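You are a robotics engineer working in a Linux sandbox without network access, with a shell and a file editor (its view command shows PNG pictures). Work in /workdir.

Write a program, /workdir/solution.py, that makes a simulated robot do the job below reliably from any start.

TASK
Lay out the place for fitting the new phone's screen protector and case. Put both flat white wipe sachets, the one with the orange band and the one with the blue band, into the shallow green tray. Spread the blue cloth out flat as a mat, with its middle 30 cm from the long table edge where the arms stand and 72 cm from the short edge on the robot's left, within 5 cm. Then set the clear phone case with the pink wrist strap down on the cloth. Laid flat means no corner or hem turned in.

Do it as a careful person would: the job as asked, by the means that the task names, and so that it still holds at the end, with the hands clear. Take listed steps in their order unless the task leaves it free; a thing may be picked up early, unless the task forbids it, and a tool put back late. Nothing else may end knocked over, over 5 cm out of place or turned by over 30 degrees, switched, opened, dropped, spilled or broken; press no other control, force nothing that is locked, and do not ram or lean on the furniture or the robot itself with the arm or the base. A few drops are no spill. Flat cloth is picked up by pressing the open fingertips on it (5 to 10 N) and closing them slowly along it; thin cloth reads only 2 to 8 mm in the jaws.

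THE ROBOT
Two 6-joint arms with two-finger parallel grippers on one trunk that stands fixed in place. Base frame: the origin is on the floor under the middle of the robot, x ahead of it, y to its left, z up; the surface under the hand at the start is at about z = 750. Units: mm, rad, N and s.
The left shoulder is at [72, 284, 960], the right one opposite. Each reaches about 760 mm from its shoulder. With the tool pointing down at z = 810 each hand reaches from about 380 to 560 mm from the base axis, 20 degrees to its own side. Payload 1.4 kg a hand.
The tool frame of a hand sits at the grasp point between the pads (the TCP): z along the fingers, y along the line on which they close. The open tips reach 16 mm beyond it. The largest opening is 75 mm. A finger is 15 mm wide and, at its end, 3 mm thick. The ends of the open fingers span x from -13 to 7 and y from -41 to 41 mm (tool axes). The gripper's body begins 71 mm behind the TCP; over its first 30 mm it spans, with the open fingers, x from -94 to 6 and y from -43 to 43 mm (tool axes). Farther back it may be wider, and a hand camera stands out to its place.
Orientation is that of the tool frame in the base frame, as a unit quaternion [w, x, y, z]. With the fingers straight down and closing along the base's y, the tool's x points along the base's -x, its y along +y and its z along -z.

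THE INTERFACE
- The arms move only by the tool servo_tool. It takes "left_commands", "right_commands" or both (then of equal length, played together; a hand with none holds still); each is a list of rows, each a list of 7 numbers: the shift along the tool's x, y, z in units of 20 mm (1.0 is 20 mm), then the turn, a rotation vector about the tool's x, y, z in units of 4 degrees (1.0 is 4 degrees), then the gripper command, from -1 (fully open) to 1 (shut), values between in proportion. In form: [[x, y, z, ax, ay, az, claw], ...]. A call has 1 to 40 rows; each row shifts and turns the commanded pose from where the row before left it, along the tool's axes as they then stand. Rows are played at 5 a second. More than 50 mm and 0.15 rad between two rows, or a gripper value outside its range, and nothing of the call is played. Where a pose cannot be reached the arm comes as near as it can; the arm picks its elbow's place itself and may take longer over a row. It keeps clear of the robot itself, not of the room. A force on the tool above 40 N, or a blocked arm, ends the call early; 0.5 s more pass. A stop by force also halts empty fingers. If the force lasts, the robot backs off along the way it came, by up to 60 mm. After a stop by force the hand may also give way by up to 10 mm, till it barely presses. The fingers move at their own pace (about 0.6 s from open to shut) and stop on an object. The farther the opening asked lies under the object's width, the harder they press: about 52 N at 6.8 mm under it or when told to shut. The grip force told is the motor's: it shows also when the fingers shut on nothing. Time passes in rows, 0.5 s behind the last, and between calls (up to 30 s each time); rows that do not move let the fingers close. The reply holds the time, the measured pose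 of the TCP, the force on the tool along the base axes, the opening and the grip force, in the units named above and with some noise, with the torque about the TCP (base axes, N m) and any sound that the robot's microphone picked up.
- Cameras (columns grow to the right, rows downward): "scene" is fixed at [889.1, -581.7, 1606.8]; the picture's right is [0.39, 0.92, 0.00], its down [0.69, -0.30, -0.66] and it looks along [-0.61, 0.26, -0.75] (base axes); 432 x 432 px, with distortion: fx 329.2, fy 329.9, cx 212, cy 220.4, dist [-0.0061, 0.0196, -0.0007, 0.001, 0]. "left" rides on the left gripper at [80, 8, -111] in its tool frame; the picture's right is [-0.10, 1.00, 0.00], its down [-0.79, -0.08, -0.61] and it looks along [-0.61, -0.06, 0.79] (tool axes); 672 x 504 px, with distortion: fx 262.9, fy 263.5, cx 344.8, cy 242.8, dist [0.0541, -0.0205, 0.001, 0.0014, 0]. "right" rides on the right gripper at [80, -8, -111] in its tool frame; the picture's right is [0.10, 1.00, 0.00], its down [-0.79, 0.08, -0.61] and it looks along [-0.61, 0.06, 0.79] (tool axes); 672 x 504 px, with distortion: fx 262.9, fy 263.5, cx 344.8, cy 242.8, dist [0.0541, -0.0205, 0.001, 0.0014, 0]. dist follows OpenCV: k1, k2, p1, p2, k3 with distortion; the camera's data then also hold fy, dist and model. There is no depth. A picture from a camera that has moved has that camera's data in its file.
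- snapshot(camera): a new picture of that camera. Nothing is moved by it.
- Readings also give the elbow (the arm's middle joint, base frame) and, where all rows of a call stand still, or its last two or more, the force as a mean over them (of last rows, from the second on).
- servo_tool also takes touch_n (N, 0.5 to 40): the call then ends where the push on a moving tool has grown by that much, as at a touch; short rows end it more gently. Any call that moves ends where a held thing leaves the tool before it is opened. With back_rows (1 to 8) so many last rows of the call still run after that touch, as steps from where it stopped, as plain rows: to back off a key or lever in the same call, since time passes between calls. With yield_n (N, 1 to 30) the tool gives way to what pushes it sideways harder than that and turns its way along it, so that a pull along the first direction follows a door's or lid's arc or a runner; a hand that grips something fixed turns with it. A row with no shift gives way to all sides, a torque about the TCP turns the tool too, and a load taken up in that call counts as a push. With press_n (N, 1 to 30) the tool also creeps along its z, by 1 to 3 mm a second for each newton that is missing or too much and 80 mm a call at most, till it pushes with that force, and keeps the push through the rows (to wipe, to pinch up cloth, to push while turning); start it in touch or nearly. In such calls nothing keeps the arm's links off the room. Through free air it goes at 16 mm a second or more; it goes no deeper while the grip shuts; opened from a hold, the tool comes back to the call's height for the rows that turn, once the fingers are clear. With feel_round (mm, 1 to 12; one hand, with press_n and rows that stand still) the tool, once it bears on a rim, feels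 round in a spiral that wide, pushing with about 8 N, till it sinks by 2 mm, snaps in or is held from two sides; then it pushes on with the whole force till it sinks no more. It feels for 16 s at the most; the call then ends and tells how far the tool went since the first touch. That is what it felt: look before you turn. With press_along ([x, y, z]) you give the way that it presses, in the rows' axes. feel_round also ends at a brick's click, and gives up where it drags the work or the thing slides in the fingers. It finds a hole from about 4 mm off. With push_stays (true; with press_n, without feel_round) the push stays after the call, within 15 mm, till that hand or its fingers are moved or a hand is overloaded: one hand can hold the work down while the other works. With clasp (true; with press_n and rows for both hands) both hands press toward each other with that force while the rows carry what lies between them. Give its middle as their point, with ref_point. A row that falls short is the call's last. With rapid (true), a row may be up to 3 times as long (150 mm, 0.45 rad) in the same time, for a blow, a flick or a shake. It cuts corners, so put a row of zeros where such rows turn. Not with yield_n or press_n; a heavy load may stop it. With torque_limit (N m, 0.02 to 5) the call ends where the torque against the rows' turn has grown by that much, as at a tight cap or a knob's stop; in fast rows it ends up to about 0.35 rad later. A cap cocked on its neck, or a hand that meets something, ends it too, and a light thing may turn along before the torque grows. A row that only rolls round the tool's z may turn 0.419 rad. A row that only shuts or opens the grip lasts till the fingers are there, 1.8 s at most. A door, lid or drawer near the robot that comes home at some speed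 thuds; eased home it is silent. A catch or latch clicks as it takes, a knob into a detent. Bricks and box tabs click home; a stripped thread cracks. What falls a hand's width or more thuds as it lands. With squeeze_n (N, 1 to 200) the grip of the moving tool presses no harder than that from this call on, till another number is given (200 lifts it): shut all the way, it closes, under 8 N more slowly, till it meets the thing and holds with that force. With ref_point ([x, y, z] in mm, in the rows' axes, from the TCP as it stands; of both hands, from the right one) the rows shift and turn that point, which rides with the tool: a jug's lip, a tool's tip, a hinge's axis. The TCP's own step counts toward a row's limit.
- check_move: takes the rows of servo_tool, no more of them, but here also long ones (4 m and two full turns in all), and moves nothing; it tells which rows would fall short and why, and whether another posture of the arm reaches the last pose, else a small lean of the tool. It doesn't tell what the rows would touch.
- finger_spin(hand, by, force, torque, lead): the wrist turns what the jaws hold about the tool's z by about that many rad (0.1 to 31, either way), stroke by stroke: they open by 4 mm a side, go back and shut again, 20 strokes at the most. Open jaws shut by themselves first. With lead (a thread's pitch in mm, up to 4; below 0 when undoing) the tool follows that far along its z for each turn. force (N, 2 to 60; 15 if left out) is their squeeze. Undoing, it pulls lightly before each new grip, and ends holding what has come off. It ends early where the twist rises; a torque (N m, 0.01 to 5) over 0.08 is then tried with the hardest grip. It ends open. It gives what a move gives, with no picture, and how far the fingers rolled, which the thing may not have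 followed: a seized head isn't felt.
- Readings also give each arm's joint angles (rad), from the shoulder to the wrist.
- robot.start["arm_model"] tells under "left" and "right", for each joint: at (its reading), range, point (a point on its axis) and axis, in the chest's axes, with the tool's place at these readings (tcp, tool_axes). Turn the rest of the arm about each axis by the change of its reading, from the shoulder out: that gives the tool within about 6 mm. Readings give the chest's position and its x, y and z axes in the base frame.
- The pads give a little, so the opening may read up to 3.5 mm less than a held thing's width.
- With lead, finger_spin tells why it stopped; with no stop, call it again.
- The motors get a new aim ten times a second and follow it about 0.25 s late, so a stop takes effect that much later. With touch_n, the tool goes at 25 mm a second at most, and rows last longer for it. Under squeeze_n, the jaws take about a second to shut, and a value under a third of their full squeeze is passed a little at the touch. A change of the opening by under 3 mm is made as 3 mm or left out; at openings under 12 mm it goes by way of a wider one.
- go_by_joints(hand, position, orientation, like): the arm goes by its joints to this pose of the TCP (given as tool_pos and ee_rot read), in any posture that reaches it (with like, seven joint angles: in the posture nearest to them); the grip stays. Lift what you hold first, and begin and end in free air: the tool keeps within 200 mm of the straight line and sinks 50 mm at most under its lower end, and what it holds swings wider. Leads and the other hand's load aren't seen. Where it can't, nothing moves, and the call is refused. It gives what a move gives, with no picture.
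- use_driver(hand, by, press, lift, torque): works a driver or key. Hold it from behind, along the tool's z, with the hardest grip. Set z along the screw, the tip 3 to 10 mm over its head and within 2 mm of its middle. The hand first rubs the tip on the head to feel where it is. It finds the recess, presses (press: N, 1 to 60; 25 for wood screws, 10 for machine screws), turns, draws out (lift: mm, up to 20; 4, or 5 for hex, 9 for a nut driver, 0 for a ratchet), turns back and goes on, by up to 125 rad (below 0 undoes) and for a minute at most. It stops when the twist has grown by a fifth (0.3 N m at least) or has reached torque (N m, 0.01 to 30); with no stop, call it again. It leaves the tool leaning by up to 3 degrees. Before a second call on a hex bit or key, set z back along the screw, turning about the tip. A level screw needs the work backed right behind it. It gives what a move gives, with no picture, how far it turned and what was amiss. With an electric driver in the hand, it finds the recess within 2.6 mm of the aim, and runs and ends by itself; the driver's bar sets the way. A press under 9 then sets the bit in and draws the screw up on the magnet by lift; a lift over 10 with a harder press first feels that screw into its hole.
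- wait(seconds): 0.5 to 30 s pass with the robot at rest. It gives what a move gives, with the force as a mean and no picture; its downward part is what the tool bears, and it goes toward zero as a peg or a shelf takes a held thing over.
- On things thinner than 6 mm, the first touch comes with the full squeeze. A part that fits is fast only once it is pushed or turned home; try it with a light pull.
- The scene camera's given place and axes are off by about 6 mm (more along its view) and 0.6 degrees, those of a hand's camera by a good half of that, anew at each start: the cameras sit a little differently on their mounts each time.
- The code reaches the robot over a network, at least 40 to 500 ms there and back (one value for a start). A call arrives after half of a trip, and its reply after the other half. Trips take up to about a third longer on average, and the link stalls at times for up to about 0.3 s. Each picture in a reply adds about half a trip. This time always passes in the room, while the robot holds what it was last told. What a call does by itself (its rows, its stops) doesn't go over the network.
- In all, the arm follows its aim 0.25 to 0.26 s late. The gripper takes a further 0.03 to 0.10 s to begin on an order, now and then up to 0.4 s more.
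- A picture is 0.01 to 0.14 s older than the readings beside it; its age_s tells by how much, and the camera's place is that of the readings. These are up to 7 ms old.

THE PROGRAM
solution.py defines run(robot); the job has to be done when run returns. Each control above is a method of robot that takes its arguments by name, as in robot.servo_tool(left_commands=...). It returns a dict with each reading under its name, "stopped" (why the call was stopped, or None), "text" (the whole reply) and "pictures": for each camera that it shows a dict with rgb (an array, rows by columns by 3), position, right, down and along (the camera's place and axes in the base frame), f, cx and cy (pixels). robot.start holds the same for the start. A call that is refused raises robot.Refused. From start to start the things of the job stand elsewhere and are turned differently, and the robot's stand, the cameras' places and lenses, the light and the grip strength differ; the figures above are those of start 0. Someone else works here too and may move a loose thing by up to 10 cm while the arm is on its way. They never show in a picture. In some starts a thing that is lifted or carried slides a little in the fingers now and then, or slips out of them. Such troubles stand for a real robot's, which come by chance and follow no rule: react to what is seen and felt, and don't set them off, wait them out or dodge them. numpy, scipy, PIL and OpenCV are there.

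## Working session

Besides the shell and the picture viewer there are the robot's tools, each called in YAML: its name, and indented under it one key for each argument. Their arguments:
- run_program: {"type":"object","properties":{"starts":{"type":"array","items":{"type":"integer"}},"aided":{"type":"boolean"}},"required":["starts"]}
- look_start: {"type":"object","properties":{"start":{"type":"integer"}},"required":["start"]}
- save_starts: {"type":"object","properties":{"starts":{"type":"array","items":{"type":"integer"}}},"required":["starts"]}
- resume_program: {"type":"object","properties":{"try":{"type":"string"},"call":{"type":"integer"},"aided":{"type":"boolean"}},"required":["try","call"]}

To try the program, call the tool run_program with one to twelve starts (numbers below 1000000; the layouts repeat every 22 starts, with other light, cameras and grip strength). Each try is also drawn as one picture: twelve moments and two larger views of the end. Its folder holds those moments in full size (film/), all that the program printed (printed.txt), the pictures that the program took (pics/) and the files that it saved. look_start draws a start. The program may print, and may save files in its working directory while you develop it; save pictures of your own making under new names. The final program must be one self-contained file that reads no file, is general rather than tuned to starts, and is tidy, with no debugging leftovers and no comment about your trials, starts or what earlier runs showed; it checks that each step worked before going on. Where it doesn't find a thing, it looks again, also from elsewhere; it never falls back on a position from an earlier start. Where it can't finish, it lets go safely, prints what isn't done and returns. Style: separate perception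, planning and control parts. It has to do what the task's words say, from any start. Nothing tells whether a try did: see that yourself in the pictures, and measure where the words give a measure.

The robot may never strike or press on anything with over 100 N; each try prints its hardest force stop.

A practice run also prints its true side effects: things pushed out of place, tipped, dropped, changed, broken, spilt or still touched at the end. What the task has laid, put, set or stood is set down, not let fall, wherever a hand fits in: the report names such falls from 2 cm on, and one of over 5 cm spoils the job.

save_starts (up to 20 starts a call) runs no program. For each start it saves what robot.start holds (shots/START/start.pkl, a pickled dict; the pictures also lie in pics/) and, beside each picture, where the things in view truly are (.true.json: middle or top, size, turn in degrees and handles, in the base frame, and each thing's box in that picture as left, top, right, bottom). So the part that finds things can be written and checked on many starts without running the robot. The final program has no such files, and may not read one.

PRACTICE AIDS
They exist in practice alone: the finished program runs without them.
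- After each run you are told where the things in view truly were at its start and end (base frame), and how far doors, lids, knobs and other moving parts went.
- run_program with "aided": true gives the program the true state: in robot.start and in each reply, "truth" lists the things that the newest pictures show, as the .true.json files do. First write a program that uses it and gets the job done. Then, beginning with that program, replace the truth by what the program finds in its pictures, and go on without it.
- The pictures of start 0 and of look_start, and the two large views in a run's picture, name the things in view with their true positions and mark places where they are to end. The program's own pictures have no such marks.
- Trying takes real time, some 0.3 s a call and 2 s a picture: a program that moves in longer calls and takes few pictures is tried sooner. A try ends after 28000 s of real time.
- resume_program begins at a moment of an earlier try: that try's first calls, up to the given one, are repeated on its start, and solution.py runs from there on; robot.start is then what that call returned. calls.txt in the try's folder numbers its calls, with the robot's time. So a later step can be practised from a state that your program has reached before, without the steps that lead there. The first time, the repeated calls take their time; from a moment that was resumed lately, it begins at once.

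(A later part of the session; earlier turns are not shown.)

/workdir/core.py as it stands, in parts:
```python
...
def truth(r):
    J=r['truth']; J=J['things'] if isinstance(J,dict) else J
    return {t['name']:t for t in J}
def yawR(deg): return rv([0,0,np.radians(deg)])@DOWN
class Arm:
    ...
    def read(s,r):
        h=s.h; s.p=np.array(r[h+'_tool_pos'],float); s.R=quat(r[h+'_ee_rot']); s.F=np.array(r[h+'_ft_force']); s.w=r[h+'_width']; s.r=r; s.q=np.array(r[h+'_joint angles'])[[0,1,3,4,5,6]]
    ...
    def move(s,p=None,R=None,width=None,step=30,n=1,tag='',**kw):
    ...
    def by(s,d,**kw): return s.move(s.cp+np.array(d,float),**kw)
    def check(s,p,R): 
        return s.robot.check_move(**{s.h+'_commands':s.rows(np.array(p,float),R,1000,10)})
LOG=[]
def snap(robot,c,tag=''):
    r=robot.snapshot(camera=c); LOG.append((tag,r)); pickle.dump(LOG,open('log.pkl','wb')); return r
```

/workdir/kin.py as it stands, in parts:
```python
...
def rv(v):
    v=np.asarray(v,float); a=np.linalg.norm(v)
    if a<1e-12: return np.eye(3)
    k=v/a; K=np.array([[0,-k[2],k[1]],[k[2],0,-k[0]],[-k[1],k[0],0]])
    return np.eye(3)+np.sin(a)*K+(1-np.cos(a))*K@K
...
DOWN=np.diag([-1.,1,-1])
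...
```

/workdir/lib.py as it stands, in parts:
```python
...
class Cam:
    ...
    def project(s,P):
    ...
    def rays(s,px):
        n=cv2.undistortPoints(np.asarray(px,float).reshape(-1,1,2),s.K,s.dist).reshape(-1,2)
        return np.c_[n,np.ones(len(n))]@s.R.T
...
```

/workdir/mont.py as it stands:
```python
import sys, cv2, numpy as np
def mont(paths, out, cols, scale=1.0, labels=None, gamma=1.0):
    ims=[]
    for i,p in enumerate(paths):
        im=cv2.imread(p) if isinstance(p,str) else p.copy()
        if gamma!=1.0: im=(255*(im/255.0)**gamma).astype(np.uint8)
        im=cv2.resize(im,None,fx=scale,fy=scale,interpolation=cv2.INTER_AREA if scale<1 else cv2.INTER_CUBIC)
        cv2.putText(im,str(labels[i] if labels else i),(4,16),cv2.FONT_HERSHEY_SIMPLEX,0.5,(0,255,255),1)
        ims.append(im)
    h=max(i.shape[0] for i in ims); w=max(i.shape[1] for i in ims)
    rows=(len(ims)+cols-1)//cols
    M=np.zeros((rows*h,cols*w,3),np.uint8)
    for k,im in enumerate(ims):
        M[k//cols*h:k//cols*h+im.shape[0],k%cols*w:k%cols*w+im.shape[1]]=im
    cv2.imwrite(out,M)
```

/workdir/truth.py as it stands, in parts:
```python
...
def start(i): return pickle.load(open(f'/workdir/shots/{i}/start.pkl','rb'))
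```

View /workdir/m.png

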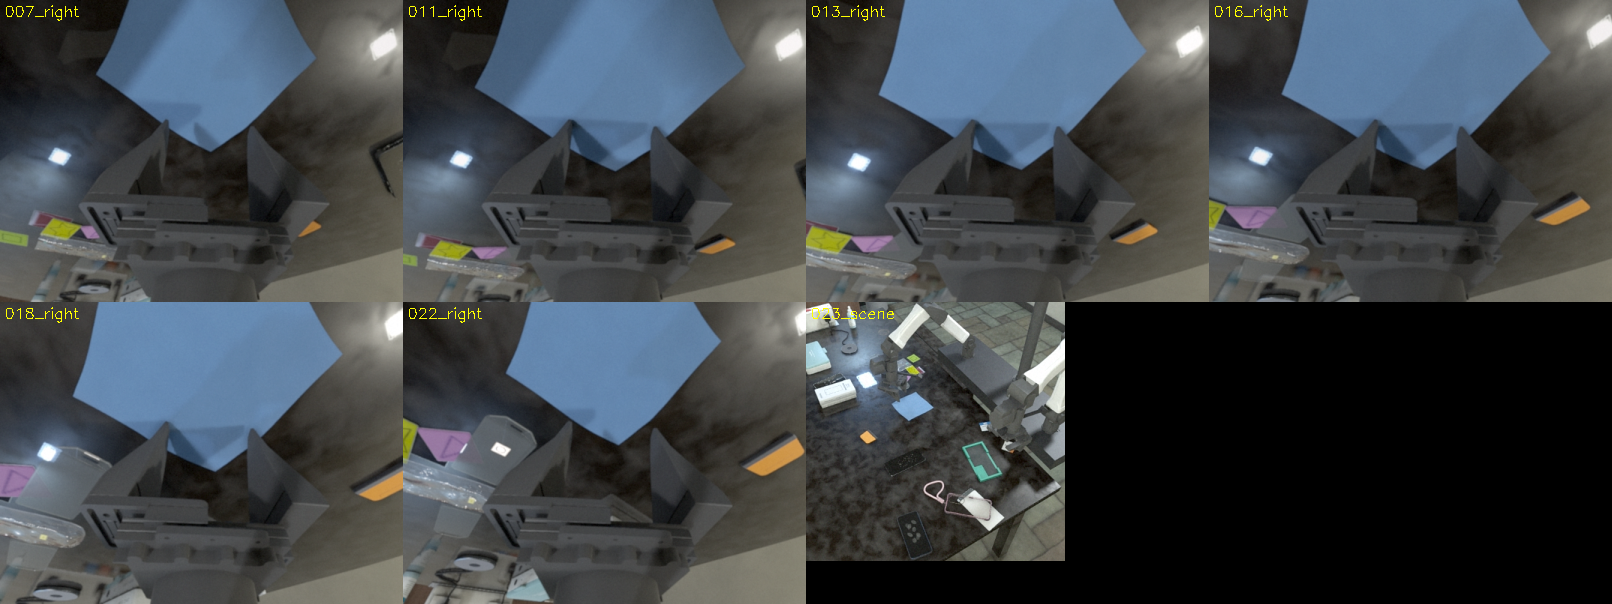

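```bash
cd /workdir; cat > solution.py <<'E'
import sys; sys.path.insert(0,'/workdir')
from core import *
import re
def run(robot):
    T=truth(robot.start); L=Arm(robot,'left'); R=Arm(robot,'right'); R.quiet=True
    L.move([300,330,950],DOWN)
    def ok(p,Q):
        t=R.check(p,Q)['text']; return 'every row' in t, t
    for y in (-150,-300,-480):
      for yaw in (0,-45,-90,45,90):
        R.move([330,y,850],yawR(yaw)); out=[]
        for z,tilt in ((766,0),(766,-12),(820,0),(870,0)):
            Q=rv([0,-np.radians(tilt),0])@yawR(yaw)
            lo,hi=40,300
            while hi-lo>9:
                m=(lo+hi)/2; o,t=ok([m,y,z],Q)
                if o: hi=m
                else: lo=m; why=re.search(r'row 1: ([^;]*)',t).group(1)[-12:]
            out.append('%d %s'%(hi,why))
        print(y,yaw,out)
E
```

```text
(no output)
```

run_program:
  starts: [9]
  aided: true

```text
start 9: the program ran to its end; ended at 97 s after 316 calls; force stops 0; side effects: none; picture: runs/005_start9/film.png
truly, at the start (base frame, mm): dry wipe sachet middle [218.0, -38.0, 751.0], turned 118.0 degrees; fitting tray middle [445.0, -37.0, 756.0], turned 130.0 degrees; wet wipe sachet middle [293.0, -126.0, 751.0], turned -41.0 degrees; microfibre cloth middle [142.0, -287.0, 751.0], its own corners [[135.0, -180.0, 751.0], [39.0, -292.0, 751.0], [148.0, -390.0, 751.0], [244.0, -278.0, 751.0]], 100% lying open; clear middle patch top [127.0, -509.0, 750.0], turned -135.0 degrees; clear phone case middle [605.0, -133.0, 758.0], turned -178.0 degrees; new phone middle [465.0, -429.0, 755.0], turned -135.0 degrees; felt squeegee middle [371.0, -633.0, 753.0], turned -123.0 degrees; wrist strap middle [563.0, -276.0, 754.0]; screen protector middle [594.0, -93.0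, 751.0], turned 145.0 degrees; backing film middle [597.0, -95.0, 751.0], turned 145.0 degrees; paper sleeve middle [603.0, -81.0, 752.0]; strap collar middle [604.0, -240.0, 756.0], turned to -0.8 degrees (shut -95.0, open 95.0); card holder middle [-32.0, -614.0, 752.0], turned -137.0 degrees
truly, at the end (base frame, mm): dry wipe sachet middle [218.0, -38.0, 751.0], turned 118.0 degrees; fitting tray middle [445.0, -37.0, 756.0], turned 130.0 degrees; wet wipe sachet middle [293.0, -126.0, 751.0], turned -41.0 degrees; microfibre cloth middle [142.0, -287.0, 751.0], its own corners [[135.0, -180.0, 751.0], [39.0, -292.0, 751.0], [148.0, -390.0, 751.0], [244.0, -278.0, 751.0]], 100% lying open; clear middle patch top [127.0, -509.0, 750.0], turned -135.0 degrees; clear phone case middle [605.0, -133.0, 758.0], turned -178.0 degrees; new phone power key middle [447.0, -464.0, 756.0], slid to -0.0 (shut 0.0, open 1.0); new phone volume down key middle [462.0, -479.0, 756.0], slid to -0.0 (shut 0.0, open 1.0); new phone middle [465.0, -429.0, 755.0], turned -135.0 degrees; new phone volume up key middle [473.0, -489.0, 756.0], slid to -0.0 (shut 0.0, open 1.0); felt squeegee middle [371.0, -633.0, 753.0], turned -123.0 degrees; wrist strap middle [563.0, -276.0, 754.0]; strap collar middle [604.0, -240.0, 756.0], turned to -0.8 degrees (shut -95.0, open 95.0); card holder middle [-32.0, -614.0, 752.0], turned -137.0 degrees; triangle card middle [-79.0, -601.0, 751.0], turned -99.0 degrees
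truly, parts that move: strap collar turns from -95 (shut) to 95 (open) degrees: -0.8 at the start, -0.8 to -0.8 on the way, -0.8 at the end; new phone power key slides from 0 (shut) to 1 (open) mm: -0 at the start, -0 to -0 on the way, -0 at the end; new phone volume down key slides from 0 (shut) to 1 (open) mm: -0 at the start, -0 to -0 on the way, -0 at the end; new phone volume up key slides from 0 (shut) to 1 (open) mm: -0 at the start, -0 to -0 on the way, -0 at the end
 l at [296.5 328.2 950.8] err [-3.5 -1.8  0.8] [0.2 0.3 0.2] F [-2.8 -0.9  0.2] T [0.04, 0.04, 0.08] w 75.0 0.1  t 3.2
-150 0 ["170 robot's body", "170 robot's body", "170 robot's body", "170 robot's body"]
-150 -45 ["210 robot's body", "202 robot's body", "210 robot's body", "202 robot's body"]
-150 -90 ['251 he shoulder)', "218 robot's body", '259 he shoulder)', '259 he shoulder)']
-150 45 ["218 robot's body", "202 robot's body", "210 robot's body", "202 robot's body"]
-150 90 ["226 robot's body", "218 robot's body", "218 robot's body", "210 robot's body"]
-300 0 ["210 robot's body", "170 robot's body", "226 robot's body", "226 robot's body"]
-300 -45 ["218 robot's body", "202 robot's body", "210 robot's body", "202 robot's body"]
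-300 -90 ["226 robot's body", "218 robot's body", "218 robot's body", "210 robot's body"]
-300 45 ["218 robot's body", "202 robot's body", "210 robot's body", "202 robot's body"]
-300 90 ["226 robot's body", "218 robot's body", "218 robot's body", "210 robot's body"]
-480 0 ["170 robot's body", "170 robot's body", "170 robot's body", "48 robot's body"]
-480 -45 ["129 robot's body", "121 robot's body", "129 robot's body", "48 robot's body"]
-480 -90 ["113 robot's body", "88 robot's body", "48 robot's body", "48 robot's body"]
-480 45 ["210 robot's body", "194 robot's body", "194 robot's body", '72 he shoulder)']
-480 90 ['300 he shoulder)', '275 he shoulder)', '300 he shoulder)', '300 he shoulder)']
```

```bash
cd /workdir; python3 -c "
from lib import *; from truth import *
np.set_printoptions(precision=1,suppress=True)
def tri(obs):
    A=np.zeros((3,3));b=np.zeros(3)
    for i,u in obs:
        c=Cam(start(i)['pictures']['scene']); r=c.rays([u])[0]; r/=np.linalg.norm(r); M=np.eye(3)-np.outer(r,r); A+=M; b+=M@c.pos
    return np.linalg.solve(A,b)
print(tri([(11,(347,188)),(14,(302,296)),(12,(788-432,176)),(15,(305,591-432))]))
print(tri([(11,(346,203)),(14,(301,312)),(12,(787-432,191)),(15,(305,604-432))]))
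print(tri([(11,(81,160)),(15,(54,616-432)),(5,(565-432,655-432)),(9,(602-432,1022-864))]))
for i in range(0,22,3): c=Cam(start(i)['pictures']['scene']); print(c.pos,c.K[0,0])
"
```

```text
[173.  422.  856.7]
[165.5 433.3 792.4]
[ 185.1 -421.1  876. ]
[ 889.1 -581.7 1606.8] 329.2
[1117.3 -258.  1536.1] 384.1
[1065.7 -373.5 1516. ] 392.8
[1087.7  294.7 1816.3] 510.2
[1203.9  186.  1484.6] 319.7
[1737.1 -306.9 1974.1] 577.4
[ 851.2  978.3 1703.8] 568.6
[1276.7  297.9 1609.9] 489.2
```

```bash
cd /workdir; cat > fit.py <<'E'
import numpy as np, cv2, copy
from scipy.optimize import least_squares
from scipy.ndimage import map_coordinates
from kin import rv
from lib import Cam
TABLE=750.
def side(a,b,z_near,z_far,n,t0=.1,t1=.9):
    a,b=np.array(a,float),np.array(b,float); d=(b-a)/np.linalg.norm(b-a)
    return [[*(a+(b-a)*t),d[1],-d[0],z_near,z_far] for t in np.linspace(t0,t1,n)]
def rect(w,h,z_near,z_far,n):
    c=[(w/2,-h/2),(w/2,h/2),(-w/2,h/2),(-w/2,-h/2)]
    return np.array(sum((side(c[i],c[(i+1)%4],z_near,z_far,n) for i in range(4)),[]))
SACHET=rect(55,50,0.5,2.6,16)
TRAY=np.array(sum((side((s*48.5,s*-92.5),(s*48.5,s*-70),0,11.4,4,.2,1)+side((s*48.5,s*70),(s*48.5,s*92.5),0,11.4,4,0,.8)+side((s*48.5,s*-28),(s*48.5,s*28),0,3,8,0,1)+side((s*48.5,s*92.5),(s*-48.5,s*92.5),0,11.4,12) for s in(1,-1)),[]))
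def value(rgb): return np.sqrt(rgb.max(2).astype(np.float32))
def green(rgb):
    s=np.sqrt(rgb.astype(np.float32)); return s[...,1]-s[...,0]
def corrected(cam,tcp,e):
    c=copy.copy(cam); E=rv([e[0],e[1],0]); c.R=E@cam.R; c.pos=tcp+E@(cam.pos-tcp)+[0,0,e[2]]; return c
def place(model,pose,cam):
    c,s=np.cos(pose[2]),np.sin(pose[2]); Q=np.array([[c,-s],[s,c]])
    P=model[:,:2]@Q.T+pose[:2]; N=model[:,2:4]@Q.T
    near=((cam.pos[:2]-P)*N).sum(1)>0
    return np.c_[P,TABLE+np.where(near,model[:,4],model[:,5])],np.c_[N,np.zeros(len(N))]
def fit(cam,tcp,model,chan,pose,e0=(0,0,0),sig=(.05,.05,10),reaches=(10,6,3,2,1.5),gmin=.25):
    img=cv2.GaussianBlur(chan(cam.rgb),(0,0),.8); H,W=img.shape
    x=np.r_[pose,e0]; x0=x.copy(); sig=np.r_[50,50,1,sig]
    for reach in reaches:
        c=corrected(cam,tcp,x[3:]); P,N=place(model,x[:3],c)
        u=c.project(P); tg=c.project(P+np.c_[-N[:,1],N[:,0],N[:,2]])-u; out=c.project(P+N)-u
        n=np.c_[-tg[:,1],tg[:,0]]; n/=np.linalg.norm(n,axis=1)[:,None]+1e-9; k=(n*out).sum(1); n*=np.sign(k)[:,None]
        r=np.maximum(np.abs(k)*reach,1.5); s=np.linspace(-1,1,61)
        pts=u[:,None]+(r[:,None]*s)[...,None]*n[:,None]
        def at(q): return map_coordinates(img,[q[...,1],q[...,0]],order=1,mode='nearest')
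        g=at(pts-.75*n[:,None])-at(pts+.75*n[:,None]); j=g.argmax(1); I=np.arange(len(j))
        w=np.clip(g-.7*g.max(1)[:,None],0,None)*(np.abs(np.arange(61)-j[:,None])*r[:,None]/30<2); w+=1e-9
        U=(pts*w[...,None]).sum(1)/w.sum(1)[:,None]
        ok=(g[I,j]>gmin)&(j>0)&(j<60)&(U>2).all(1)&(U<[W-3,H-3]).all(1)
        if ok.sum()<12: return None
        def f(x):
            c=corrected(cam,tcp,x[3:]); return np.r_[((c.project(place(model,x[:3],c)[0])-U)*n).sum(1)[ok],.5*(x-x0)/sig]
        sol=least_squares(f,x,loss='cauchy',f_scale=max(.5,reach/4),x_scale=[1,1,.02,.01,.01,1]); x=sol.x
    res=np.abs(sol.fun[:ok.sum()]); J=sol.jac; sd=.5*np.sqrt(np.diag(np.linalg.inv(J.T@J)))
    return dict(pose=x[:3],e=x[3:],inl=(res<1).sum()/len(model),res=np.median(res),sd=sd,U=U[ok])
def fmt(f): return 'none' if f is None else 'xy %s yaw %.1f tilt %s dz %.1f inl %.2f res %.2f sd %s'%(f['pose'][:2].round(1),np.degrees(f['pose'][2]),np.degrees(f['e'][:2]).round(1),f['e'][2],f['inl'],f['res'],(f['sd']*[1,1,57,57,57,1]).round(1))
E
cat > solution.py <<'E'
import sys; sys.path.insert(0,'/workdir')
from core import *
from fit import *
def look(robot,A,model,chan,pose,e,wide=False):
    r=snap(robot,A.h); cam=Cam(r['pictures'][A.h]); LOG[-1][1]['tcp']=A.p
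    best=None
    for d in ([(0,0)]+([(i,j) for i in(-14,0,14) for j in(-14,0,14)] if wide else [])):
        f=fit(cam,A.p,model,chan,np.array(pose)+[*d,0],e)
        if f and (best is None or f['inl']>best['inl']): best=f
    print('  look',fmt(best)); return best
def settle(A,p,R,**kw):
    A.move(p,R,**kw)
    d=np.array(p)-A.p
    if np.linalg.norm(d)>3: A.by(d*.8,tag='fix'); A.cp=np.array(p,float)
def run(robot):
    T=truth(robot.start); L=Arm(robot,'left'); R=Arm(robot,'right')
    R.move([330,-330,950],DOWN)
    tr=T['fitting tray']
    for name,slot in(('wet wipe sachet',-37),('dry wipe sachet',37)):
        t=T[name]; pose=np.array([*t['centre'][:2],np.radians(t['yaw'])]); e=np.zeros(3)
        k=int(np.round(t['yaw']/90)); wid=50 if k%2==0 else 55
        def tool(pose,e): return rv([e[0],e[1],0]).T@yawR(np.degrees(pose[2])-90*k)
        L.move([*pose[:2],860],tool(pose,e),width=wid+16)
        for z in(810,785):
            settle(L,[*pose[:2],z-e[2]],tool(pose,e))
            f=look(robot,L,SACHET,value,pose,e,z==810); pose,e=f['pose'],f['e']
        L.move([*pose[:2],762-e[2]],tool(pose,e),step=8,tag='down')
        f=look(robot,L,SACHET,value,pose,e)
        L.move(n=3,press_n=2,tag='press')
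        f=look(robot,L,SACHET,value,pose,e)
        L.move(width=0,n=8,squeeze_n=10,tag='close'); snap(robot,'left')
        L.by([0,0,45],step=10,tag='lift'); r=snap(robot,'left'); print(truth(r).get(name))
        pose=np.array([*tr['centre'][:2],np.radians(tr['yaw'])]); k=2*int(np.round(tr['yaw']/180))
        def spot(pose): return pose[:2]+slot*np.array([-np.sin(pose[2]),np.cos(pose[2])])
        settle(L,[*spot(pose),805],tool(pose,e))
        f=look(robot,L,TRAY,green,pose,e,True); pose,e=f['pose'],f['e']
        settle(L,[*spot(pose),790-e[2]],tool(pose,e))
        f=look(robot,L,TRAY,green,pose,e); pose,e=f['pose'],f['e']
        L.move([*spot(pose),768-e[2]],tool(pose,e),step=6,tag='down'); r=snap(robot,'left'); print(truth(r).get(name))
        L.move(width=wid+12,n=3,tag='open'); L.by([0,0,60],step=15); r=snap(robot,'left'); print(truth(r).get(name))
E
```

```text
(no output)
```

run_program:
  starts: [19]
  aided: true

```text
start 19: the program ran to its end; ended at 45 s after 48 calls; force stops 0; side effects: none; picture: runs/006_start19/film.png
truly, at the start (base frame, mm): dry wipe sachet middle [301.0, 313.0, 751.0], turned -95.0 degrees; fitting tray middle [412.0, 348.0, 756.0], turned 176.0 degrees; wet wipe sachet middle [378.0, 65.0, 751.0], turned -166.0 degrees; microfibre cloth middle [354.0, -52.0, 751.0], its own corners [[272.0, 18.0, 751.0], [284.0, -129.0, 751.0], [431.0, -121.0, 751.0], [419.0, 26.0, 751.0]], 100% lying open; clear middle patch top [500.0, -220.0, 750.0], turned -90.0 degrees; clear phone case middle [572.0, 384.0, 758.0], turned -133.0 degrees; trapezium card middle [336.0, -441.0, 750.0], turned -86.0 degrees; card holder middle [461.0, -407.0, 752.0], turned -92.0 degrees; triangle card middle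 [419.0, -431.0, 751.0], turned -54.0 degrees; circle card middle [400.0, -453.0, 750.0], turned -90.0 degrees; star card middle [359.0, -463.0, 751.0], turned -90.0 degrees; screen protector middle [536.0, 404.0, 751.0], turned -170.0 degrees; backing film middle [540.0, 405.0, 751.0], turned -170.0 degrees; paper sleeve middle [534.0, 419.0, 752.0]; wrist strap middle [643.0, 253.0, 754.0]
truly, at the end (base frame, mm): dry wipe sachet middle [297.0, 313.0, 751.0], turned -95.0 degrees; fitting tray middle [412.0, 348.0, 756.0], turned 176.0 degrees; wet wipe sachet middle [416.0, 389.0, 755.0], turned 176.0 degrees; microfibre cloth middle [354.0, -52.0, 751.0], its own corners [[272.0, 18.0, 751.0], [284.0, -129.0, 751.0], [431.0, -121.0, 751.0], [419.0, 26.0, 751.0]], 100% lying open; clear middle patch top [500.0, -220.0, 750.0], turned -90.0 degrees; clear phone case middle [572.0, 384.0, 758.0], turned -133.0 degrees; screen protector middle [536.0, 404.0, 751.0], turned -170.0 degrees; backing film middle [540.0, 405.0, 751.0], turned -170.0 degrees; paper sleeve middle [534.0, 419.0, 752.0]; trapezium card middle [336.0, -441.0, 750.0], turned -86.0 degrees; star card middle [359.0, -463.0, 751.0], turned -90.0 degrees; triangle card middle [419.0, -431.0, 751.0], turned -54.0 degrees; strap collar middle [647.0, 308.0, 756.0], turned to -0.8 degrees (shut -95.0, open 95.0); circle card middle [400.0, -453.0, 750.0], turned -90.0 degrees; wrist strap middle [643.0, 253.0, 754.0]; card holder middle [461.0, -407.0, 752.0], turned -92.0 degrees
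truly, parts that move: strap collar turns from -95 (shut) to 95 (open) degrees: -0.8 at the start, -0.8 to -0.8 on the way, -0.8 at the end
0.7  0.1] F [-3.1 -0.7  1.9] T [-0.05, 0.01, 0.03] w 71.4 0.0  t 27.8
  look xy [304.7 315.3] yaw -94.5 tilt [-0.2  3.1] dz -2.0 inl 1.00 res 0.08 sd [0.4 0.9 0.3 0.9 0.5 0.4]
 l at [305.1 313.6 788.3] err [ 0.4 -1.7  1.3] [-0.2 -0.6 -0.2] F [ 1.9 -0.6  0.8] T [0.01, 0.08, 0.03] w 71.4 0.0  t 29.1
  look xy [305.3 316.6] yaw -94.3 tilt [0.3 3.3] dz -2.2 inl 1.00 res 0.05 sd [0.2 0.4 0.3 0.7 0.4 0.3]
down l at [306.1 314.8 765.2] err [ 0.8 -1.8  1. ] [ 0.3 -0.3 -0. ] F [-1.1 -1.3  3.6] T [-0.03, -0.02, 0.04] w 71.4 0.1  t 30.4
  look xy [305.  316.9] yaw -94.7 tilt [0.6 3.1] dz -1.2 inl 0.98 res 0.08 sd [0.1 0.2 0.2 0.6 0.3 0.2]
press l at [306.1 314.5 764.9] err [ 0.8 -2.1  0.7] [ 0.2 -0.3 -0. ] F [-1.9 -1.2  3.9] T [-0.09, -0.02, 0.01] w 71.4 0.1  t 31.7
  look xy [305.1 316.6] yaw -94.7 tilt [0.5 3.1] dz -1.0 inl 0.98 res 0.08 sd [0.1 0.2 0.3 0.6 0.3 0.2]
close l at [306.1 315.3 764.8] err [ 0.   0.8 -0.1] [ 0.1 -0.3 -0. ] F [-2.6 -0.6  5.3] T [0.03, -0.01, -0.01] w 54.3 12.7  t 35.2
lift l at [300.2 314.3 786.6] err [ -5.9  -0.2 -23.3] [-0.1  0.8 -0.3] F [ 0.  -1.1  1.5] T [-0.01, -0.01, 0.04] w 31.2 0.0 stopped in row 4 (left hand): the held thing left the tool; the commanded pose is now the measured one t 37.4
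{'name': 'dry wipe sachet', 'centre': [297.0, 313.0, 751.0], 'size': [55.0, 50.0, 3.0], 'yaw': -95.0, 'tilt': 0, 'foot_top_z': [750.0, 753.0]}
 l at [409.6 310.8 805.3] err [ 0.2 -0.3  0.3] [-0.  -0.  -0.4] F [0.6 1.4 0. ] T [-0.06, -0.02, -0.09] w 0.0 26.8  t 39.2
  look xy [416.  349.8] yaw 176.5 tilt [0.6 3.8] dz -1.8 inl 1.00 res 0.18 sd [0.2 0.4 0.1 0.2 0.2 0.3]
 l at [412.9 311.3 792.9] err [-0.8 -1.5  1.1] [ 0.1  0.6 -0.7] F [-1.7 -0.7  1.5] T [-0.01, 0.05, -0.01] w 0.0 27.4  t 40.2
  look xy [416.  350.6] yaw 176.7 tilt [0.8 3.9] dz -1.2 inl 0.98 res 0.20 sd [0.1 0.3 0.1 0.2 0.2 0.3]
down l at [417.1 312.2 773.1] err [ 3.2 -1.5  3.9] [ 0.1  0.1 -0.7] F [-1.8 -0.7  2.2] T [0.04, 0.02, -0.01] w 0.0 26.8  t 41.8
{'name': 'dry wipe sachet', 'centre': [297.0, 313.0, 751.0], 'size': [55.0, 50.0, 3.0], 'yaw': -95.0, 'tilt': 0, 'foot_top_z': [750.0, 753.0]}
open l at [416.1 312.  771.6] err [ 2.2 -1.7  2.4] [ 0.1  0.4 -0.6] F [-0.2 -0.7  1.5] T [0.01, 0.04, -0.01] w 66.9 0.1  t 43.6
 l at [411.4 312.7 821.7] err [-2.5 -1.  -7.5] [ 0.2  1.9 -0.5] F [ 0.  -0.1 -1.8] T [-0.02, -0.04, 0.0] w 66.9 0.1  t 45.0
{'name': 'dry wipe sachet', 'centre': [297.0, 313.0, 751.0], 'size': [55.0, 50.0, 3.0], 'yaw': -95.0, 'tilt': 0, 'foot_top_z': [750.0, 753.0]}
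```

```bash
cd /workdir; head -24 runs/006_start19/printed.txt | cut -c1-200; python3 - <<'E'
from mont import *; import glob
f=sorted(glob.glob('runs/006_start19/pics/*left.png'))[1:]
print([x[-12:-9] for x in f])
ims=[cv2.imread(x)[110:290,220:460] for x in f]
s=[3,4,5,7,8,13,14,15]
mont([ims[i] for i in s],'m.png',4,1.8,[f[i][-12:-9] for i in s],gamma=.7)
E
```

```text
 r at [ 325.9 -329.1  951.1] err [-4.1  0.9  1.1] [-0.7  0.1 -0.2] F [-4.1  1.7 -1.5] T [-0.06, 0.0, -0.02] w 74.9 0.0  t 2.0
 l at [376.   67.5 862.7] err [-2.   2.5  2.7] [-0.3 -0.  -0.2] F [-0.9  0.8  0. ] T [0.08, 0.05, -0.08] w 66.1 0.0  t 4.2
 l at [379.9  64.5 816.1] err [ 1.9 -0.5  6.1] [-0.6 -0.7 -0.3] F [-0.4  1.6  3.4] T [0.03, 0.05, -0.07] w 66.1 0.1  t 5.1
fix l at [378.8  64.9 811.9] err [ 2.3 -0.5  6.8] [-0.6 -0.7 -0.2] F [ 1.9 -0.9  1.9] T [0.04, 0.08, -0.07] w 66.1 0.1  t 5.9
  look xy [377.2  55.6] yaw -165.3 tilt [3.7 2.1] dz -5.3 inl 1.00 res 0.06 sd [0.4 0.8 0.3 0.8 0.6 0.5]
 l at [379.4  58.3 789.9] err [ 2.2  2.7 -0.4] [ 0.1 -0.4 -0.3] F [-0.8  1.2  1.8] T [0.06, -0.01, -0.06] w 66.1 0.1  t 7.1
fix l at [377.5  55.4 788.7] err [ 2.  2. -2.] [ 0.  -0.4 -0.1] F [ 3.5 -1.   0.2] T [0.1, -0.01, -0.09] w 66.1 0.0  t 7.9
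  look xy [377.   54.7] yaw -165.5 tilt [4.2 2.4] dz -5.6 inl 1.00 res 0.06 sd [0.2 0.4 0.2 0.6 0.4 0.3]
down l at [378.4  53.4 769.2] err [ 1.4 -1.3  1.6] [-0.  -0.6  0.1] F [ 1.4 -1.1  2.8] T [0.15, 0.01, 0.0] w 66.1 0.6  t 9.2
  look xy [376.8  53.9] yaw -165.3 tilt [4.1 2.1] dz -5.1 inl 1.00 res 0.10 sd [0.1 0.2 0.2 0.5 0.3 0.3]
press l at [378.4  53.4 768.9] err [ 1.4 -1.3  1.3] [-0.  -0.6  0.1] F [ 2.3 -0.5  5. ] T [0.23, 0.06, -0.02] w 66.1 0.2  t 10.5
  look xy [376.7  53.9] yaw -165.3 tilt [4.1 2. ] dz -4.8 inl 1.00 res 0.09 sd [0.1 0.2 0.2 0.5 0.3 0.3]
close l at [377.1  56.2 768.3] err [-1.3  2.8 -0.6] [ 0.7 -0.4  0.1] F [ 3.2 -1.6  4.7] T [0.29, 0.07, -0.02] w 49.4 12.0  t 14.0
lift l at [372.8  57.2 797.7] err [ -5.6   3.8 -16.2] [ 0.7  0.3 -0. ] F [ 4.3 -2.1 -2.8] T [0.07, -0.07, -0.04] w 49.4 12.7  t 15.7
{'name': 'wet wipe sachet', 'centre': [372.0, 70.0, 779.0], 'size': [55.0, 50.0, 3.0], 'yaw': -166.0, 'tilt': 1, 'foot_top_z': [777.0, 781.0]}
 l at [409.8 385.6 797.7] err [-4.8  0.7 -7.3] [ 0.5 -0.3  0.1] F [-2.9  0.   0.3] T [0.11, 0.0, 0.06] w 49.4 12.4  t 18.7
fix l at [413.3 386.  803.7] err [-5.1  1.6 -7.1] [ 0.6 -0.3  0.1] F [-2.3  0.   0.2] T [0.07, -0.03, 0.04] w 49.4 12.2  t 19.5
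  look xy [415.3 355.7] yaw 176.6 tilt [-0.   4.4] dz -0.1 inl 0.82 res 0.20 sd [0.3 0.9 0.2 0.6 0.3 0.9]
 l at [419.8 393.5 791. ] err [2.3 0.9 0.9] [-0.2 -0.7 -0. ] F [-1.6  0.7  2.6] T [-0.01, 0.03, -0.03] w 49.4 12.2  t 20.8
  look xy [417.  354.7] yaw 176.6 tilt [-0.6  4.8] dz -1.4 inl 0.88 res 0.18 sd [0.2 0.4 0.1 0.3 0.2 0.5]
down l at [421.3 393.  772.2] err [2.1 1.4 2.8] [-0.4 -0.6 -0.3] F [-0.3  1.4  1.5] T [-0.01, -0.01, 0.01] w 49.4 12.0  t 22.3
{'name': 'wet wipe sachet', 'centre': [416.0, 389.0, 758.0], 'size': [55.0, 50.0, 3.0], 'yaw': 176.0, 'tilt': 2, 'foot_top_z': [756.0, 760.0]}
open l at [421.5 392.8 771.3] err [2.3 1.2 1.9] [-0.2 -0.7 -0.2] F [0.3 0.4 2.5] T [-0.04, -0.03, -0.02] w 62.3 0.1  t 23.7
 l at [415.2 390.6 819.1] err [ -4.   -1.  -10.3] [-0.5  1.1 -0.2] F [-0.5  0.2 -3.2] T [-0.02, -0.07, -0.01] w 62.3 0.1  t 25.1
['006', '009', '011', '014', '016', '019', '022', '025', '027', '030', '034', '036', '038', '040', '043', '045', '047', '050', '052', '055']
```

View /workdir/m.png

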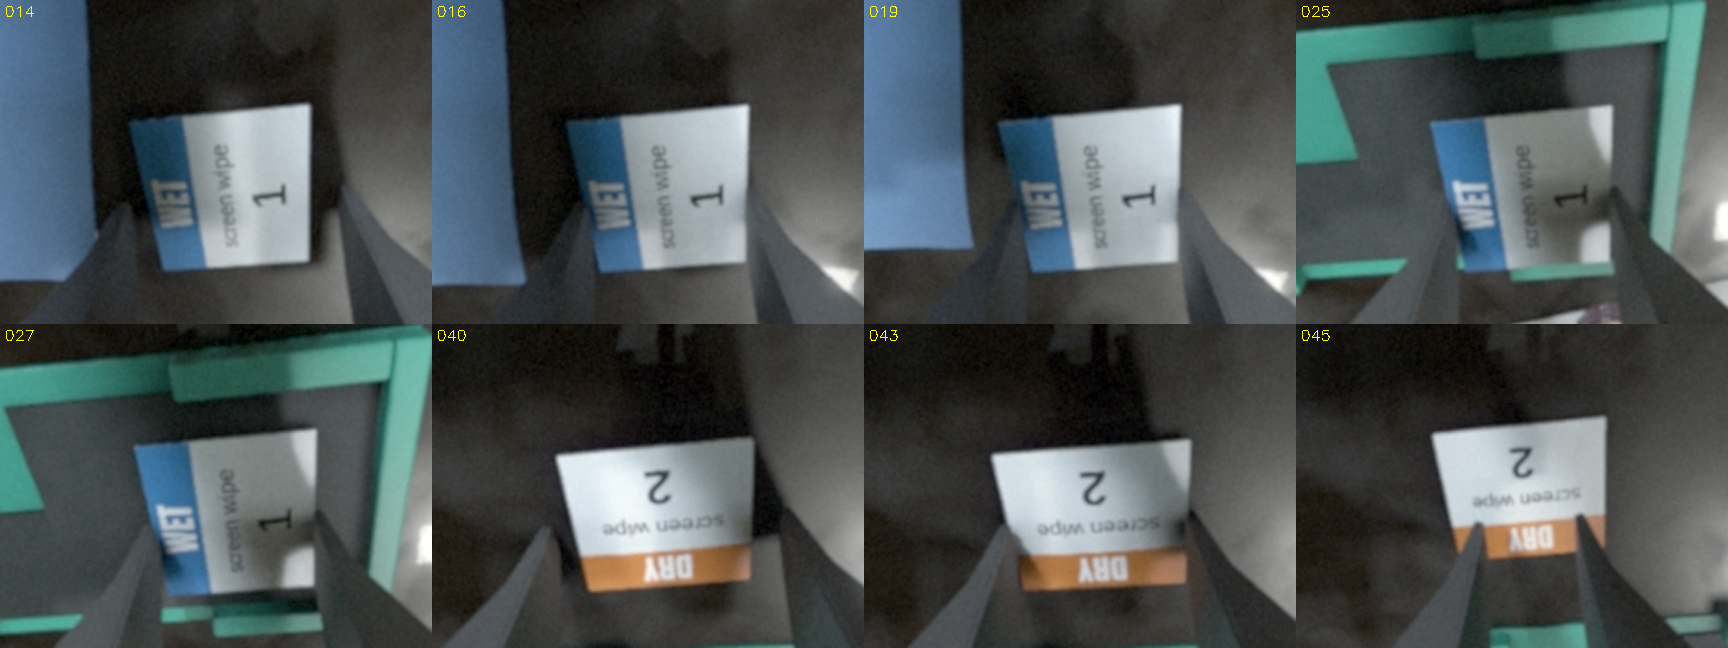

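```bash
cd /workdir; cat > solution.py <<'E'
import sys; sys.path.insert(0,'/workdir')
from core import *
from fit import *
def look(robot,A,model,chan,pose,e,wide=False):
    r=robot.snapshot(camera=A.h); cam=Cam(r['pictures'][A.h])
    best=None
    for d in ([(0,0)]+([(i,j) for i in(-14,0,14) for j in(-14,0,14)] if wide else [])):
        f=fit(cam,A.p,model,chan,np.array(pose)+[*d,0],e)
        if f and (best is None or f['inl']>best['inl']): best=f
    return best
def settle(A,p,R,**kw):
    A.move(p,R,**kw)
    d=np.array(p)-A.p
    if np.linalg.norm(d)>3: A.by(d*.8,tag='fix'); A.cp=np.array(p,float)
def run(robot):
    sys.stdout=open('out.txt','w',buffering=1)
    T=truth(robot.start); L=Arm(robot,'left'); R=Arm(robot,'right'); L.quiet=R.quiet=True
    R.move([330,-330,950],DOWN)
    t=T['dry wipe sachet']; pose=np.array([*t['centre'][:2],np.radians(t['yaw'])]); e=np.zeros(3)
    k=int(np.round(t['yaw']/90)); wid=50 if k%2==0 else 55
    tilt=0;roll=0
    def tool(pose,e): return rv([e[0],e[1],0]).T@yawR(np.degrees(pose[2])-90*k)@rv([np.radians(roll),np.radians(tilt),0])
    def tcp(pose,e,z): return np.array([*pose[:2],z-e[2]])-tool(pose,e)@[-4,0,16]
    L.move([*pose[:2],860],tool(pose,e),width=wid+16)
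    settle(L,tcp(pose,e,790),tool(pose,e))
    f=look(robot,L,SACHET,value,pose,e,True); pose,e=f['pose'],f['e']
    for sq,press,tilt,roll in [(10,2,0,0),(10,2,0,0),(5,2,0,0),(5,5,0,0),(20,2,0,0),(20,5,0,0),(10,5,0,0),(10,2,15,0),(10,2,-15,0),(10,2,-25,0),(10,2,0,1.5),(10,2,0,-1.5),(10,2,0,3),(10,2,0,-3),(10,2,0,0)]:
        settle(L,tcp(pose,e,770),tool(pose,e),width=wid+16)
        f=look(robot,L,SACHET,value,pose,e,True); pose,e=f['pose'],f['e']
        L.move(tcp(pose,e,746),tool(pose,e),step=8,tag='down')
        L.move(n=3,press_n=press,tag='press'); zt=(L.p+L.R@[-4,0,16])[2]+e[2]
        L.move(width=0,n=6,squeeze_n=sq,tag='close'); w0=L.w; g=L.r['left_grasp_force']; p0=L.p.copy()
        r=L.by([0,0,35],step=7,tag='lift'); s=robot.snapshot(camera='left'); t=truth(s)['dry wipe sachet']
        print(sq,press,tilt,roll,'tipz %.1f'%zt,'w',w0,g,'->',L.w,'rise',L.p-p0,'sachet',t['centre'][2],t['tilt'],(r['stopped'] or '')[:50],'|',fmt(f)[:60])
        if not r['stopped']: L.by([0,0,-26],step=7)
        L.move(width=wid+16,n=3)
E
```

```text
(no output)
```

run_program:
  starts: [19,18]
  aided: true

```text
start 19: the program ran to its end; ended at 203 s after 152 calls; force stops 0; side effects: none; picture: runs/007_start19/film.png
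truly, at the start (base frame, mm): dry wipe sachet middle [301.0, 313.0, 751.0], turned -95.0 degrees; fitting tray middle [412.0, 348.0, 756.0], turned 176.0 degrees; wet wipe sachet middle [378.0, 65.0, 751.0], turned -166.0 degrees; microfibre cloth middle [354.0, -52.0, 751.0], its own corners [[272.0, 18.0, 751.0], [284.0, -129.0, 751.0], [431.0, -121.0, 751.0], [419.0, 26.0, 751.0]], 100% lying open; clear middle patch top [500.0, -220.0, 750.0], turned -90.0 degrees; clear phone case middle [572.0, 384.0, 758.0], turned -133.0 degrees; trapezium card middle [336.0, -441.0, 750.0], turned -86.0 degrees; card holder middle [461.0, -407.0, 752.0], turned -92.0 degrees; triangle card middle [419.0, -431.0, 751.0], turned -54.0 degrees; circle card middle [400.0, -453.0, 750.0], turned -90.0 degrees; star card middle [359.0, -463.0, 751.0], turned -90.0 degrees; screen protector middle [536.0, 404.0, 751.0], turned -170.0 degrees; backing film middle [540.0, 405.0, 751.0], turned -170.0 degrees; paper sleeve middle [534.0, 419.0, 752.0]; wrist strap middle [643.0, 253.0, 754.0]
truly, at the end (base frame, mm): dry wipe sachet middle [299.0, 358.0, 751.0], turned -99.0 degrees; fitting tray middle [412.0, 348.0, 756.0], turned 176.0 degrees; wet wipe sachet middle [378.0, 65.0, 751.0], turned -166.0 degrees; microfibre cloth middle [354.0, -52.0, 751.0], its own corners [[272.0, 18.0, 751.0], [284.0, -129.0, 751.0], [431.0, -121.0, 751.0], [419.0, 26.0, 751.0]], 100% lying open; clear middle patch top [500.0, -220.0, 750.0], turned -90.0 degrees; clear phone case middle [572.0, 384.0, 758.0], turned -133.0 degrees; trapezium card middle [336.0, -441.0, 750.0], turned -86.0 degrees; screen protector middle [536.0, 404.0, 751.0], turned -170.0 degrees; paper sleeve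 middle [534.0, 419.0, 752.0]; backing film middle [540.0, 405.0, 751.0], turned -170.0 degrees; star card middle [359.0, -463.0, 751.0], turned -90.0 degrees; triangle card middle [419.0, -431.0, 751.0], turned -54.0 degrees; circle card middle [400.0, -453.0, 750.0], turned -90.0 degrees; card holder middle [461.0, -407.0, 752.0], turned -92.0 degrees; clear wrapper middle [433.0, -533.0, 752.0]; square card middle [300.0, -558.0, 750.0], turned -80.0 degrees

start 18: the program ran to its end; ended at 204 s after 147 calls; force stops 0; side effects: none; picture: runs/007_start18/film.png
truly, at the start (base frame, mm): dry wipe sachet middle [272.0, 274.0, 751.0], turned 67.0 degrees; fitting tray middle [407.0, 162.0, 756.0], turned -173.0 degrees; wet wipe sachet middle [298.0, 102.0, 751.0], turned 64.0 degrees; microfibre cloth middle [354.0, -102.0, 751.0], its own corners [[272.0, -31.0, 751.0], [284.0, -179.0, 751.0], [431.0, -171.0, 751.0], [419.0, -24.0, 751.0]], 100% lying open; clear middle patch top [500.0, -270.0, 750.0], turned -90.0 degrees; clear phone case middle [572.0, 334.0, 758.0], turned -133.0 degrees; screen protector middle [536.0, 354.0, 751.0], turned -170.0 degrees; backing film middle [540.0, 355.0, 751.0], turned -170.0 degrees; paper sleeve middle [534.0, 369.0, 752.0]; wrist strap middle [643.0, 203.0, 754.0]; trapezium card middle [336.0, -491.0, 750.0], turned -85.0 degrees; card holder middle [462.0, -457.0, 752.0], turned -92.0 degrees; triangle card middle [420.0, -481.0, 751.0], turned -54.0 degrees; strap collar middle [647.0, 258.0, 756.0], turned to -0.8 degrees (shut -95.0, open 95.0); circle card middle [400.0, -503.0, 750.0], turned -90.0 degrees; star card middle [360.0, -513.0, 751.0], turned -90.0 degrees
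truly, at the end (base frame, mm): dry wipe sachet middle [271.0, 322.0, 751.0], turned 63.0 degrees; fitting tray middle [407.0, 162.0, 756.0], turned -173.0 degrees; wet wipe sachet middle [298.0, 102.0, 751.0], turned 64.0 degrees; microfibre cloth middle [354.0, -102.0, 751.0], its own corners [[272.0, -31.0, 751.0], [284.0, -179.0, 751.0], [431.0, -171.0, 751.0], [419.0, -24.0, 751.0]], 100% lying open; clear middle patch top [500.0, -270.0, 750.0], turned -90.0 degrees; clear phone case middle [572.0, 334.0, 758.0], turned -133.0 degrees; trapezium card middle [336.0, -491.0, 750.0], turned -85.0 degrees; triangle card middle [420.0, -481.0, 751.0], turned -54.0 degrees; paper sleeve middle [534.0, 369.0, 752.0]; screen protector middle [536.0, 354.0, 751.0], turned -170.0 degrees; star card middle [360.0, -513.0, 751.0], turned -90.0 degrees; card holder middle [462.0, -457.0, 752.0], turned -92.0 degrees; backing film middle [540.0, 355.0, 751.0], turned -170.0 degrees; circle card middle [400.0, -503.0, 750.0], turned -90.0 degrees; clear wrapper middle [433.0, -583.0, 752.0]; square card middle [300.0, -608.0, 750.0], turned -80.0 degrees
truly, parts that move: strap collar turns from -95 (shut) to 95 (open) degrees: -0.8 at the start, -0.8 to -0.8 on the way, -0.8 at the end
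```

```bash
cd /workdir; cat runs/00[78]*/out.txt
```

```text
10 2 0 0 tipz 750.0 w 54.2 12.2 -> 54.2 rise [-5.8  1.2 26.5] sachet 777.0 1  | xy [267.1 278.5] yaw 67.5 tilt [ 1.3 -5.4] dz -0.6 inl 1.00 
10 2 0 0 tipz 749.7 w 54.2 12.2 -> 34.3 rise [-6.9  1.1 28.3] sachet 751.0 0 stopped in row 5 (left hand): the held thing left  | xy [268.6 282. ] yaw 66.9 tilt [ 0.7 -5.2] dz -0.8 inl 1.00 
5 2 0 0 tipz 749.7 w 54.6 4.7 -> 54.6 rise [-5.1  0.3 26.9] sachet 779.0 2  | xy [263.1 284.7] yaw 66.8 tilt [ 1.3 -5.4] dz -0.9 inl 1.00 
5 5 0 0 tipz 749.4 w 62.0 3.7 -> 45.6 rise [-4.7  0.2 26.2] sachet 751.0 0  | xy [262.8 288.8] yaw 66.7 tilt [ 1.2 -5.3] dz -0.9 inl 1.00 
20 2 0 0 tipz 749.4 w 54.2 16.8 -> 42.5 rise [-5.6  0.5 27.9] sachet 751.0 0 stopped in row 5 (left hand): the held thing left  | xy [263.2 289.4] yaw 65.9 tilt [ 1.1 -5.2] dz -1.0 inl 1.00 
20 5 0 0 tipz 749.9 w 54.2 16.6 -> 54.2 rise [-6.1  0.4 25.8] sachet 777.0 1  | xy [260. 295.] yaw 66.6 tilt [ 1.4 -5.3] dz -0.7 inl 1.00 re
10 5 0 0 tipz 749.3 w 54.2 9.9 -> 54.2 rise [-6.   0.8 25.6] sachet 777.0 1  | xy [259.1 296.9] yaw 65.7 tilt [ 1.4 -5.3] dz -1.1 inl 1.00 
10 2 15 0 tipz 750.9 w 54.2 7.8 -> 26.5 rise [-2.5 -0.8 16. ] sachet 751.0 0 stopped in row 4 (left hand): the held thing left  | xy [262.3 300.6] yaw 65.4 tilt [ 1.4 -5.6] dz -5.8 inl 1.00 
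10 2 -15 0 tipz 757.8 w 0.0 32.2 -> 0.0 rise [-3.3  0.4 30.9] sachet 751.0 0  | xy [263.2 298.4] yaw 65.1 tilt [ 1.5 -5.2] dz 2.6 inl 1.00 r
10 2 -25 0 tipz 768.5 w 0.0 22.3 -> 0.0 rise [ 0.9 -2.1 31. ] sachet 751.0 0  | xy [263.5 297.7] yaw 65.0 tilt [ 1.6 -5.2] dz 4.0 inl 1.00 r
10 2 0 1.5 tipz 751.0 w 54.2 8.3 -> 38.2 rise [-5.1 -1.7 15.3] sachet 751.0 0 stopped in row 4 (left hand): the held thing left  | xy [261.5 299.7] yaw 65.8 tilt [ 1.1 -5.2] dz -3.0 inl 1.00 
10 2 0 -1.5 tipz 750.2 w 54.2 10.6 -> 54.2 rise [-0.1  0.1 27.5] sachet 779.0 1  | xy [260.6 303.9] yaw 67.0 tilt [ 1.1 -5.5] dz -3.2 inl 1.00 
10 2 0 3 tipz 750.8 w 40.6 6.2 -> 19.1 rise [-4.6 -7.5 25.8] sachet 751.0 0  | xy [261.3 302.7] yaw 66.5 tilt [ 1.3 -4.9] dz -3.8 inl 1.00 
10 2 0 -3 tipz 751.2 w 26.9 12.5 -> 9.0 rise [ 4.1 -0.4 22.7] sachet 751.0 0  | xy [260.6 306. ] yaw 67.3 tilt [ 1.1 -5.6] dz -3.3 inl 1.00 
10 2 0 0 tipz 749.7 w 54.2 9.1 -> 54.2 rise [-2.  -1.8 28.3] sachet 779.0 1  | xy [262.9 320. ] yaw 64.6 tilt [ 1.8 -5.8] dz -3.8 inl 1.00 
10 2 0 0 tipz 747.7 w 54.3 12.8 -> 54.3 rise [-5.6  0.3 27. ] sachet 778.0 2  | xy [305.2 316.5] yaw -94.2 tilt [0.1 3.4] dz -1.5 inl 1.00 r
10 2 0 0 tipz 747.7 w 54.3 6.6 -> 54.3 rise [-5.3  0.  29.5] sachet 780.0 1  | xy [305.2 318.5] yaw -94.7 tilt [0.3 3.3] dz -2.6 inl 1.00 r
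5 2 0 0 tipz 746.7 w 54.3 7.9 -> 54.3 rise [-6.7  0.1 28.8] sachet 779.0 1  | xy [306.1 321.7] yaw -95.1 tilt [0.2 3.3] dz -2.7 inl 1.00 r
5 5 0 0 tipz 746.4 w 54.7 3.6 -> 54.7 rise [-5.8 -0.6 25.3] sachet 776.0 1  | xy [307.4 323.9] yaw -96.1 tilt [0.1 3.2] dz -2.8 inl 1.00 r
20 2 0 0 tipz 746.9 w 54.0 19.1 -> 54.0 rise [-6.   0.1 27.4] sachet 778.0 1  | xy [308.6 326.4] yaw -97.0 tilt [-0.3  3.3] dz -2.6 inl 1.00
20 5 0 0 tipz 746.5 w 54.0 19.3 -> 54.0 rise [-5.6 -0.2 24.3] sachet 775.0 1  | xy [307.7 327.7] yaw -96.8 tilt [-0.4  3.3] dz -2.6 inl 1.00
10 5 0 0 tipz 746.5 w 54.3 7.7 -> 54.3 rise [-7.  -0.5 24.5] sachet 775.0 1  | xy [307.9 330.8] yaw -97.1 tilt [-0.2  3.2] dz -2.7 inl 1.00
10 2 15 0 tipz 747.6 w 54.3 12.6 -> 54.3 rise [-6.9 -0.7 25.4] sachet 776.0 2  | xy [305.1 331.4] yaw -97.4 tilt [0.1 3.3] dz 1.9 inl 1.00 re
10 2 -15 0 tipz 752.0 w 0.0 0.1 -> 0.0 rise [-4.3 -0.5 29.8] sachet 751.0 0  | xy [306.9 336. ] yaw -96.7 tilt [-0.5  3.2] dz -7.3 inl 1.00
10 2 -25 0 tipz 761.4 w 0.0 7.9 -> 0.0 rise [ 1.2 -1.  31.8] sachet 751.0 0  | xy [307.2 336.9] yaw -97.1 tilt [-0.4  3. ] dz -8.9 inl 1.00
10 2 0 1.5 tipz 747.6 w 54.3 8.5 -> 37.6 rise [-5.7 -1.3 10.8] sachet 751.0 0 stopped in row 4 (left hand): the held thing left  | xy [305.2 334.7] yaw -97.2 tilt [-0.3  3.1] dz -0.3 inl 1.00
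10 2 0 -1.5 tipz 748.3 w 11.0 0.1 -> 0.0 rise [ 3.3  0.9 26.7] sachet 751.0 0  | xy [304.7 337.9] yaw -95.8 tilt [0.2 2.9] dz -0.4 inl 1.00 r
10 2 0 3 tipz 749.9 w 0.0 38.6 -> 0.0 rise [-2.4 -4.5 26.4] sachet 751.0 0  | xy [303.8 357.1] yaw -98.7 tilt [0.5 2.6] dz -0.0 inl 0.89 r
10 2 0 -3 tipz 749.5 w 0.0 9.9 -> 0.0 rise [ 1.3  0.8 26.7] sachet 751.0 0  | xy [301.6 345.6] yaw -96.7 tilt [-0.6  3.2] dz 0.0 inl 1.00 
10 2 0 0 tipz 747.5 w 34.6 0.0 -> 10.6 rise [ 1.4 -2.3 28.8] sachet 751.0 0  | xy [302.1 364.6] yaw -97.7 tilt [0.9 2.5] dz -0.2 inl 0.89 r
```

```bash
cd /workdir; python3 - <<'E'
s=open('solution.py').read()
s=s[:s.index('    for sq,press')]+'''
    def state(tag):
        f=look(robot,L,SACHET,value,pose,e); E=rv([*f['e'][:2],0]); Q=E@L.R
        tips=[(L.p+Q@[-4,s*(L.w/2+1),16])[2]+f['e'][2]-750 for s in(-1,1)]
        print('   ',tag,'true roll %.2f'%np.degrees(Q[2,1]),'read roll %.2f'%np.degrees(L.R[2,1]),'tips %.2f %.2f'%tuple(tips),'F',L.F,'T',np.round(L.R.T@L.r['left_wrist_torque'],2).tolist(),'w',L.w)
    for roll in (0,-2,2):
        settle(L,tcp(pose,e,770),tool(pose,e),width=wid+16)
        f=look(robot,L,SACHET,value,pose,e,True); pose,e=f['pose'],f['e']
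        print('roll',roll); state('air')
        L.move(tcp(pose,e,746),tool(pose,e),step=8,tag='down'); state('down')
        for press in(2,6,10,16):
            L.move(n=6,press_n=press,tag='press'); state(press)
        L.move(n=6,press_n=3,tag='press'); state(3)
        L.by([0,0,30],step=7,tag='lift')
'''
open('solution.py','w').write(s)
E
```

```text
(no output)
```

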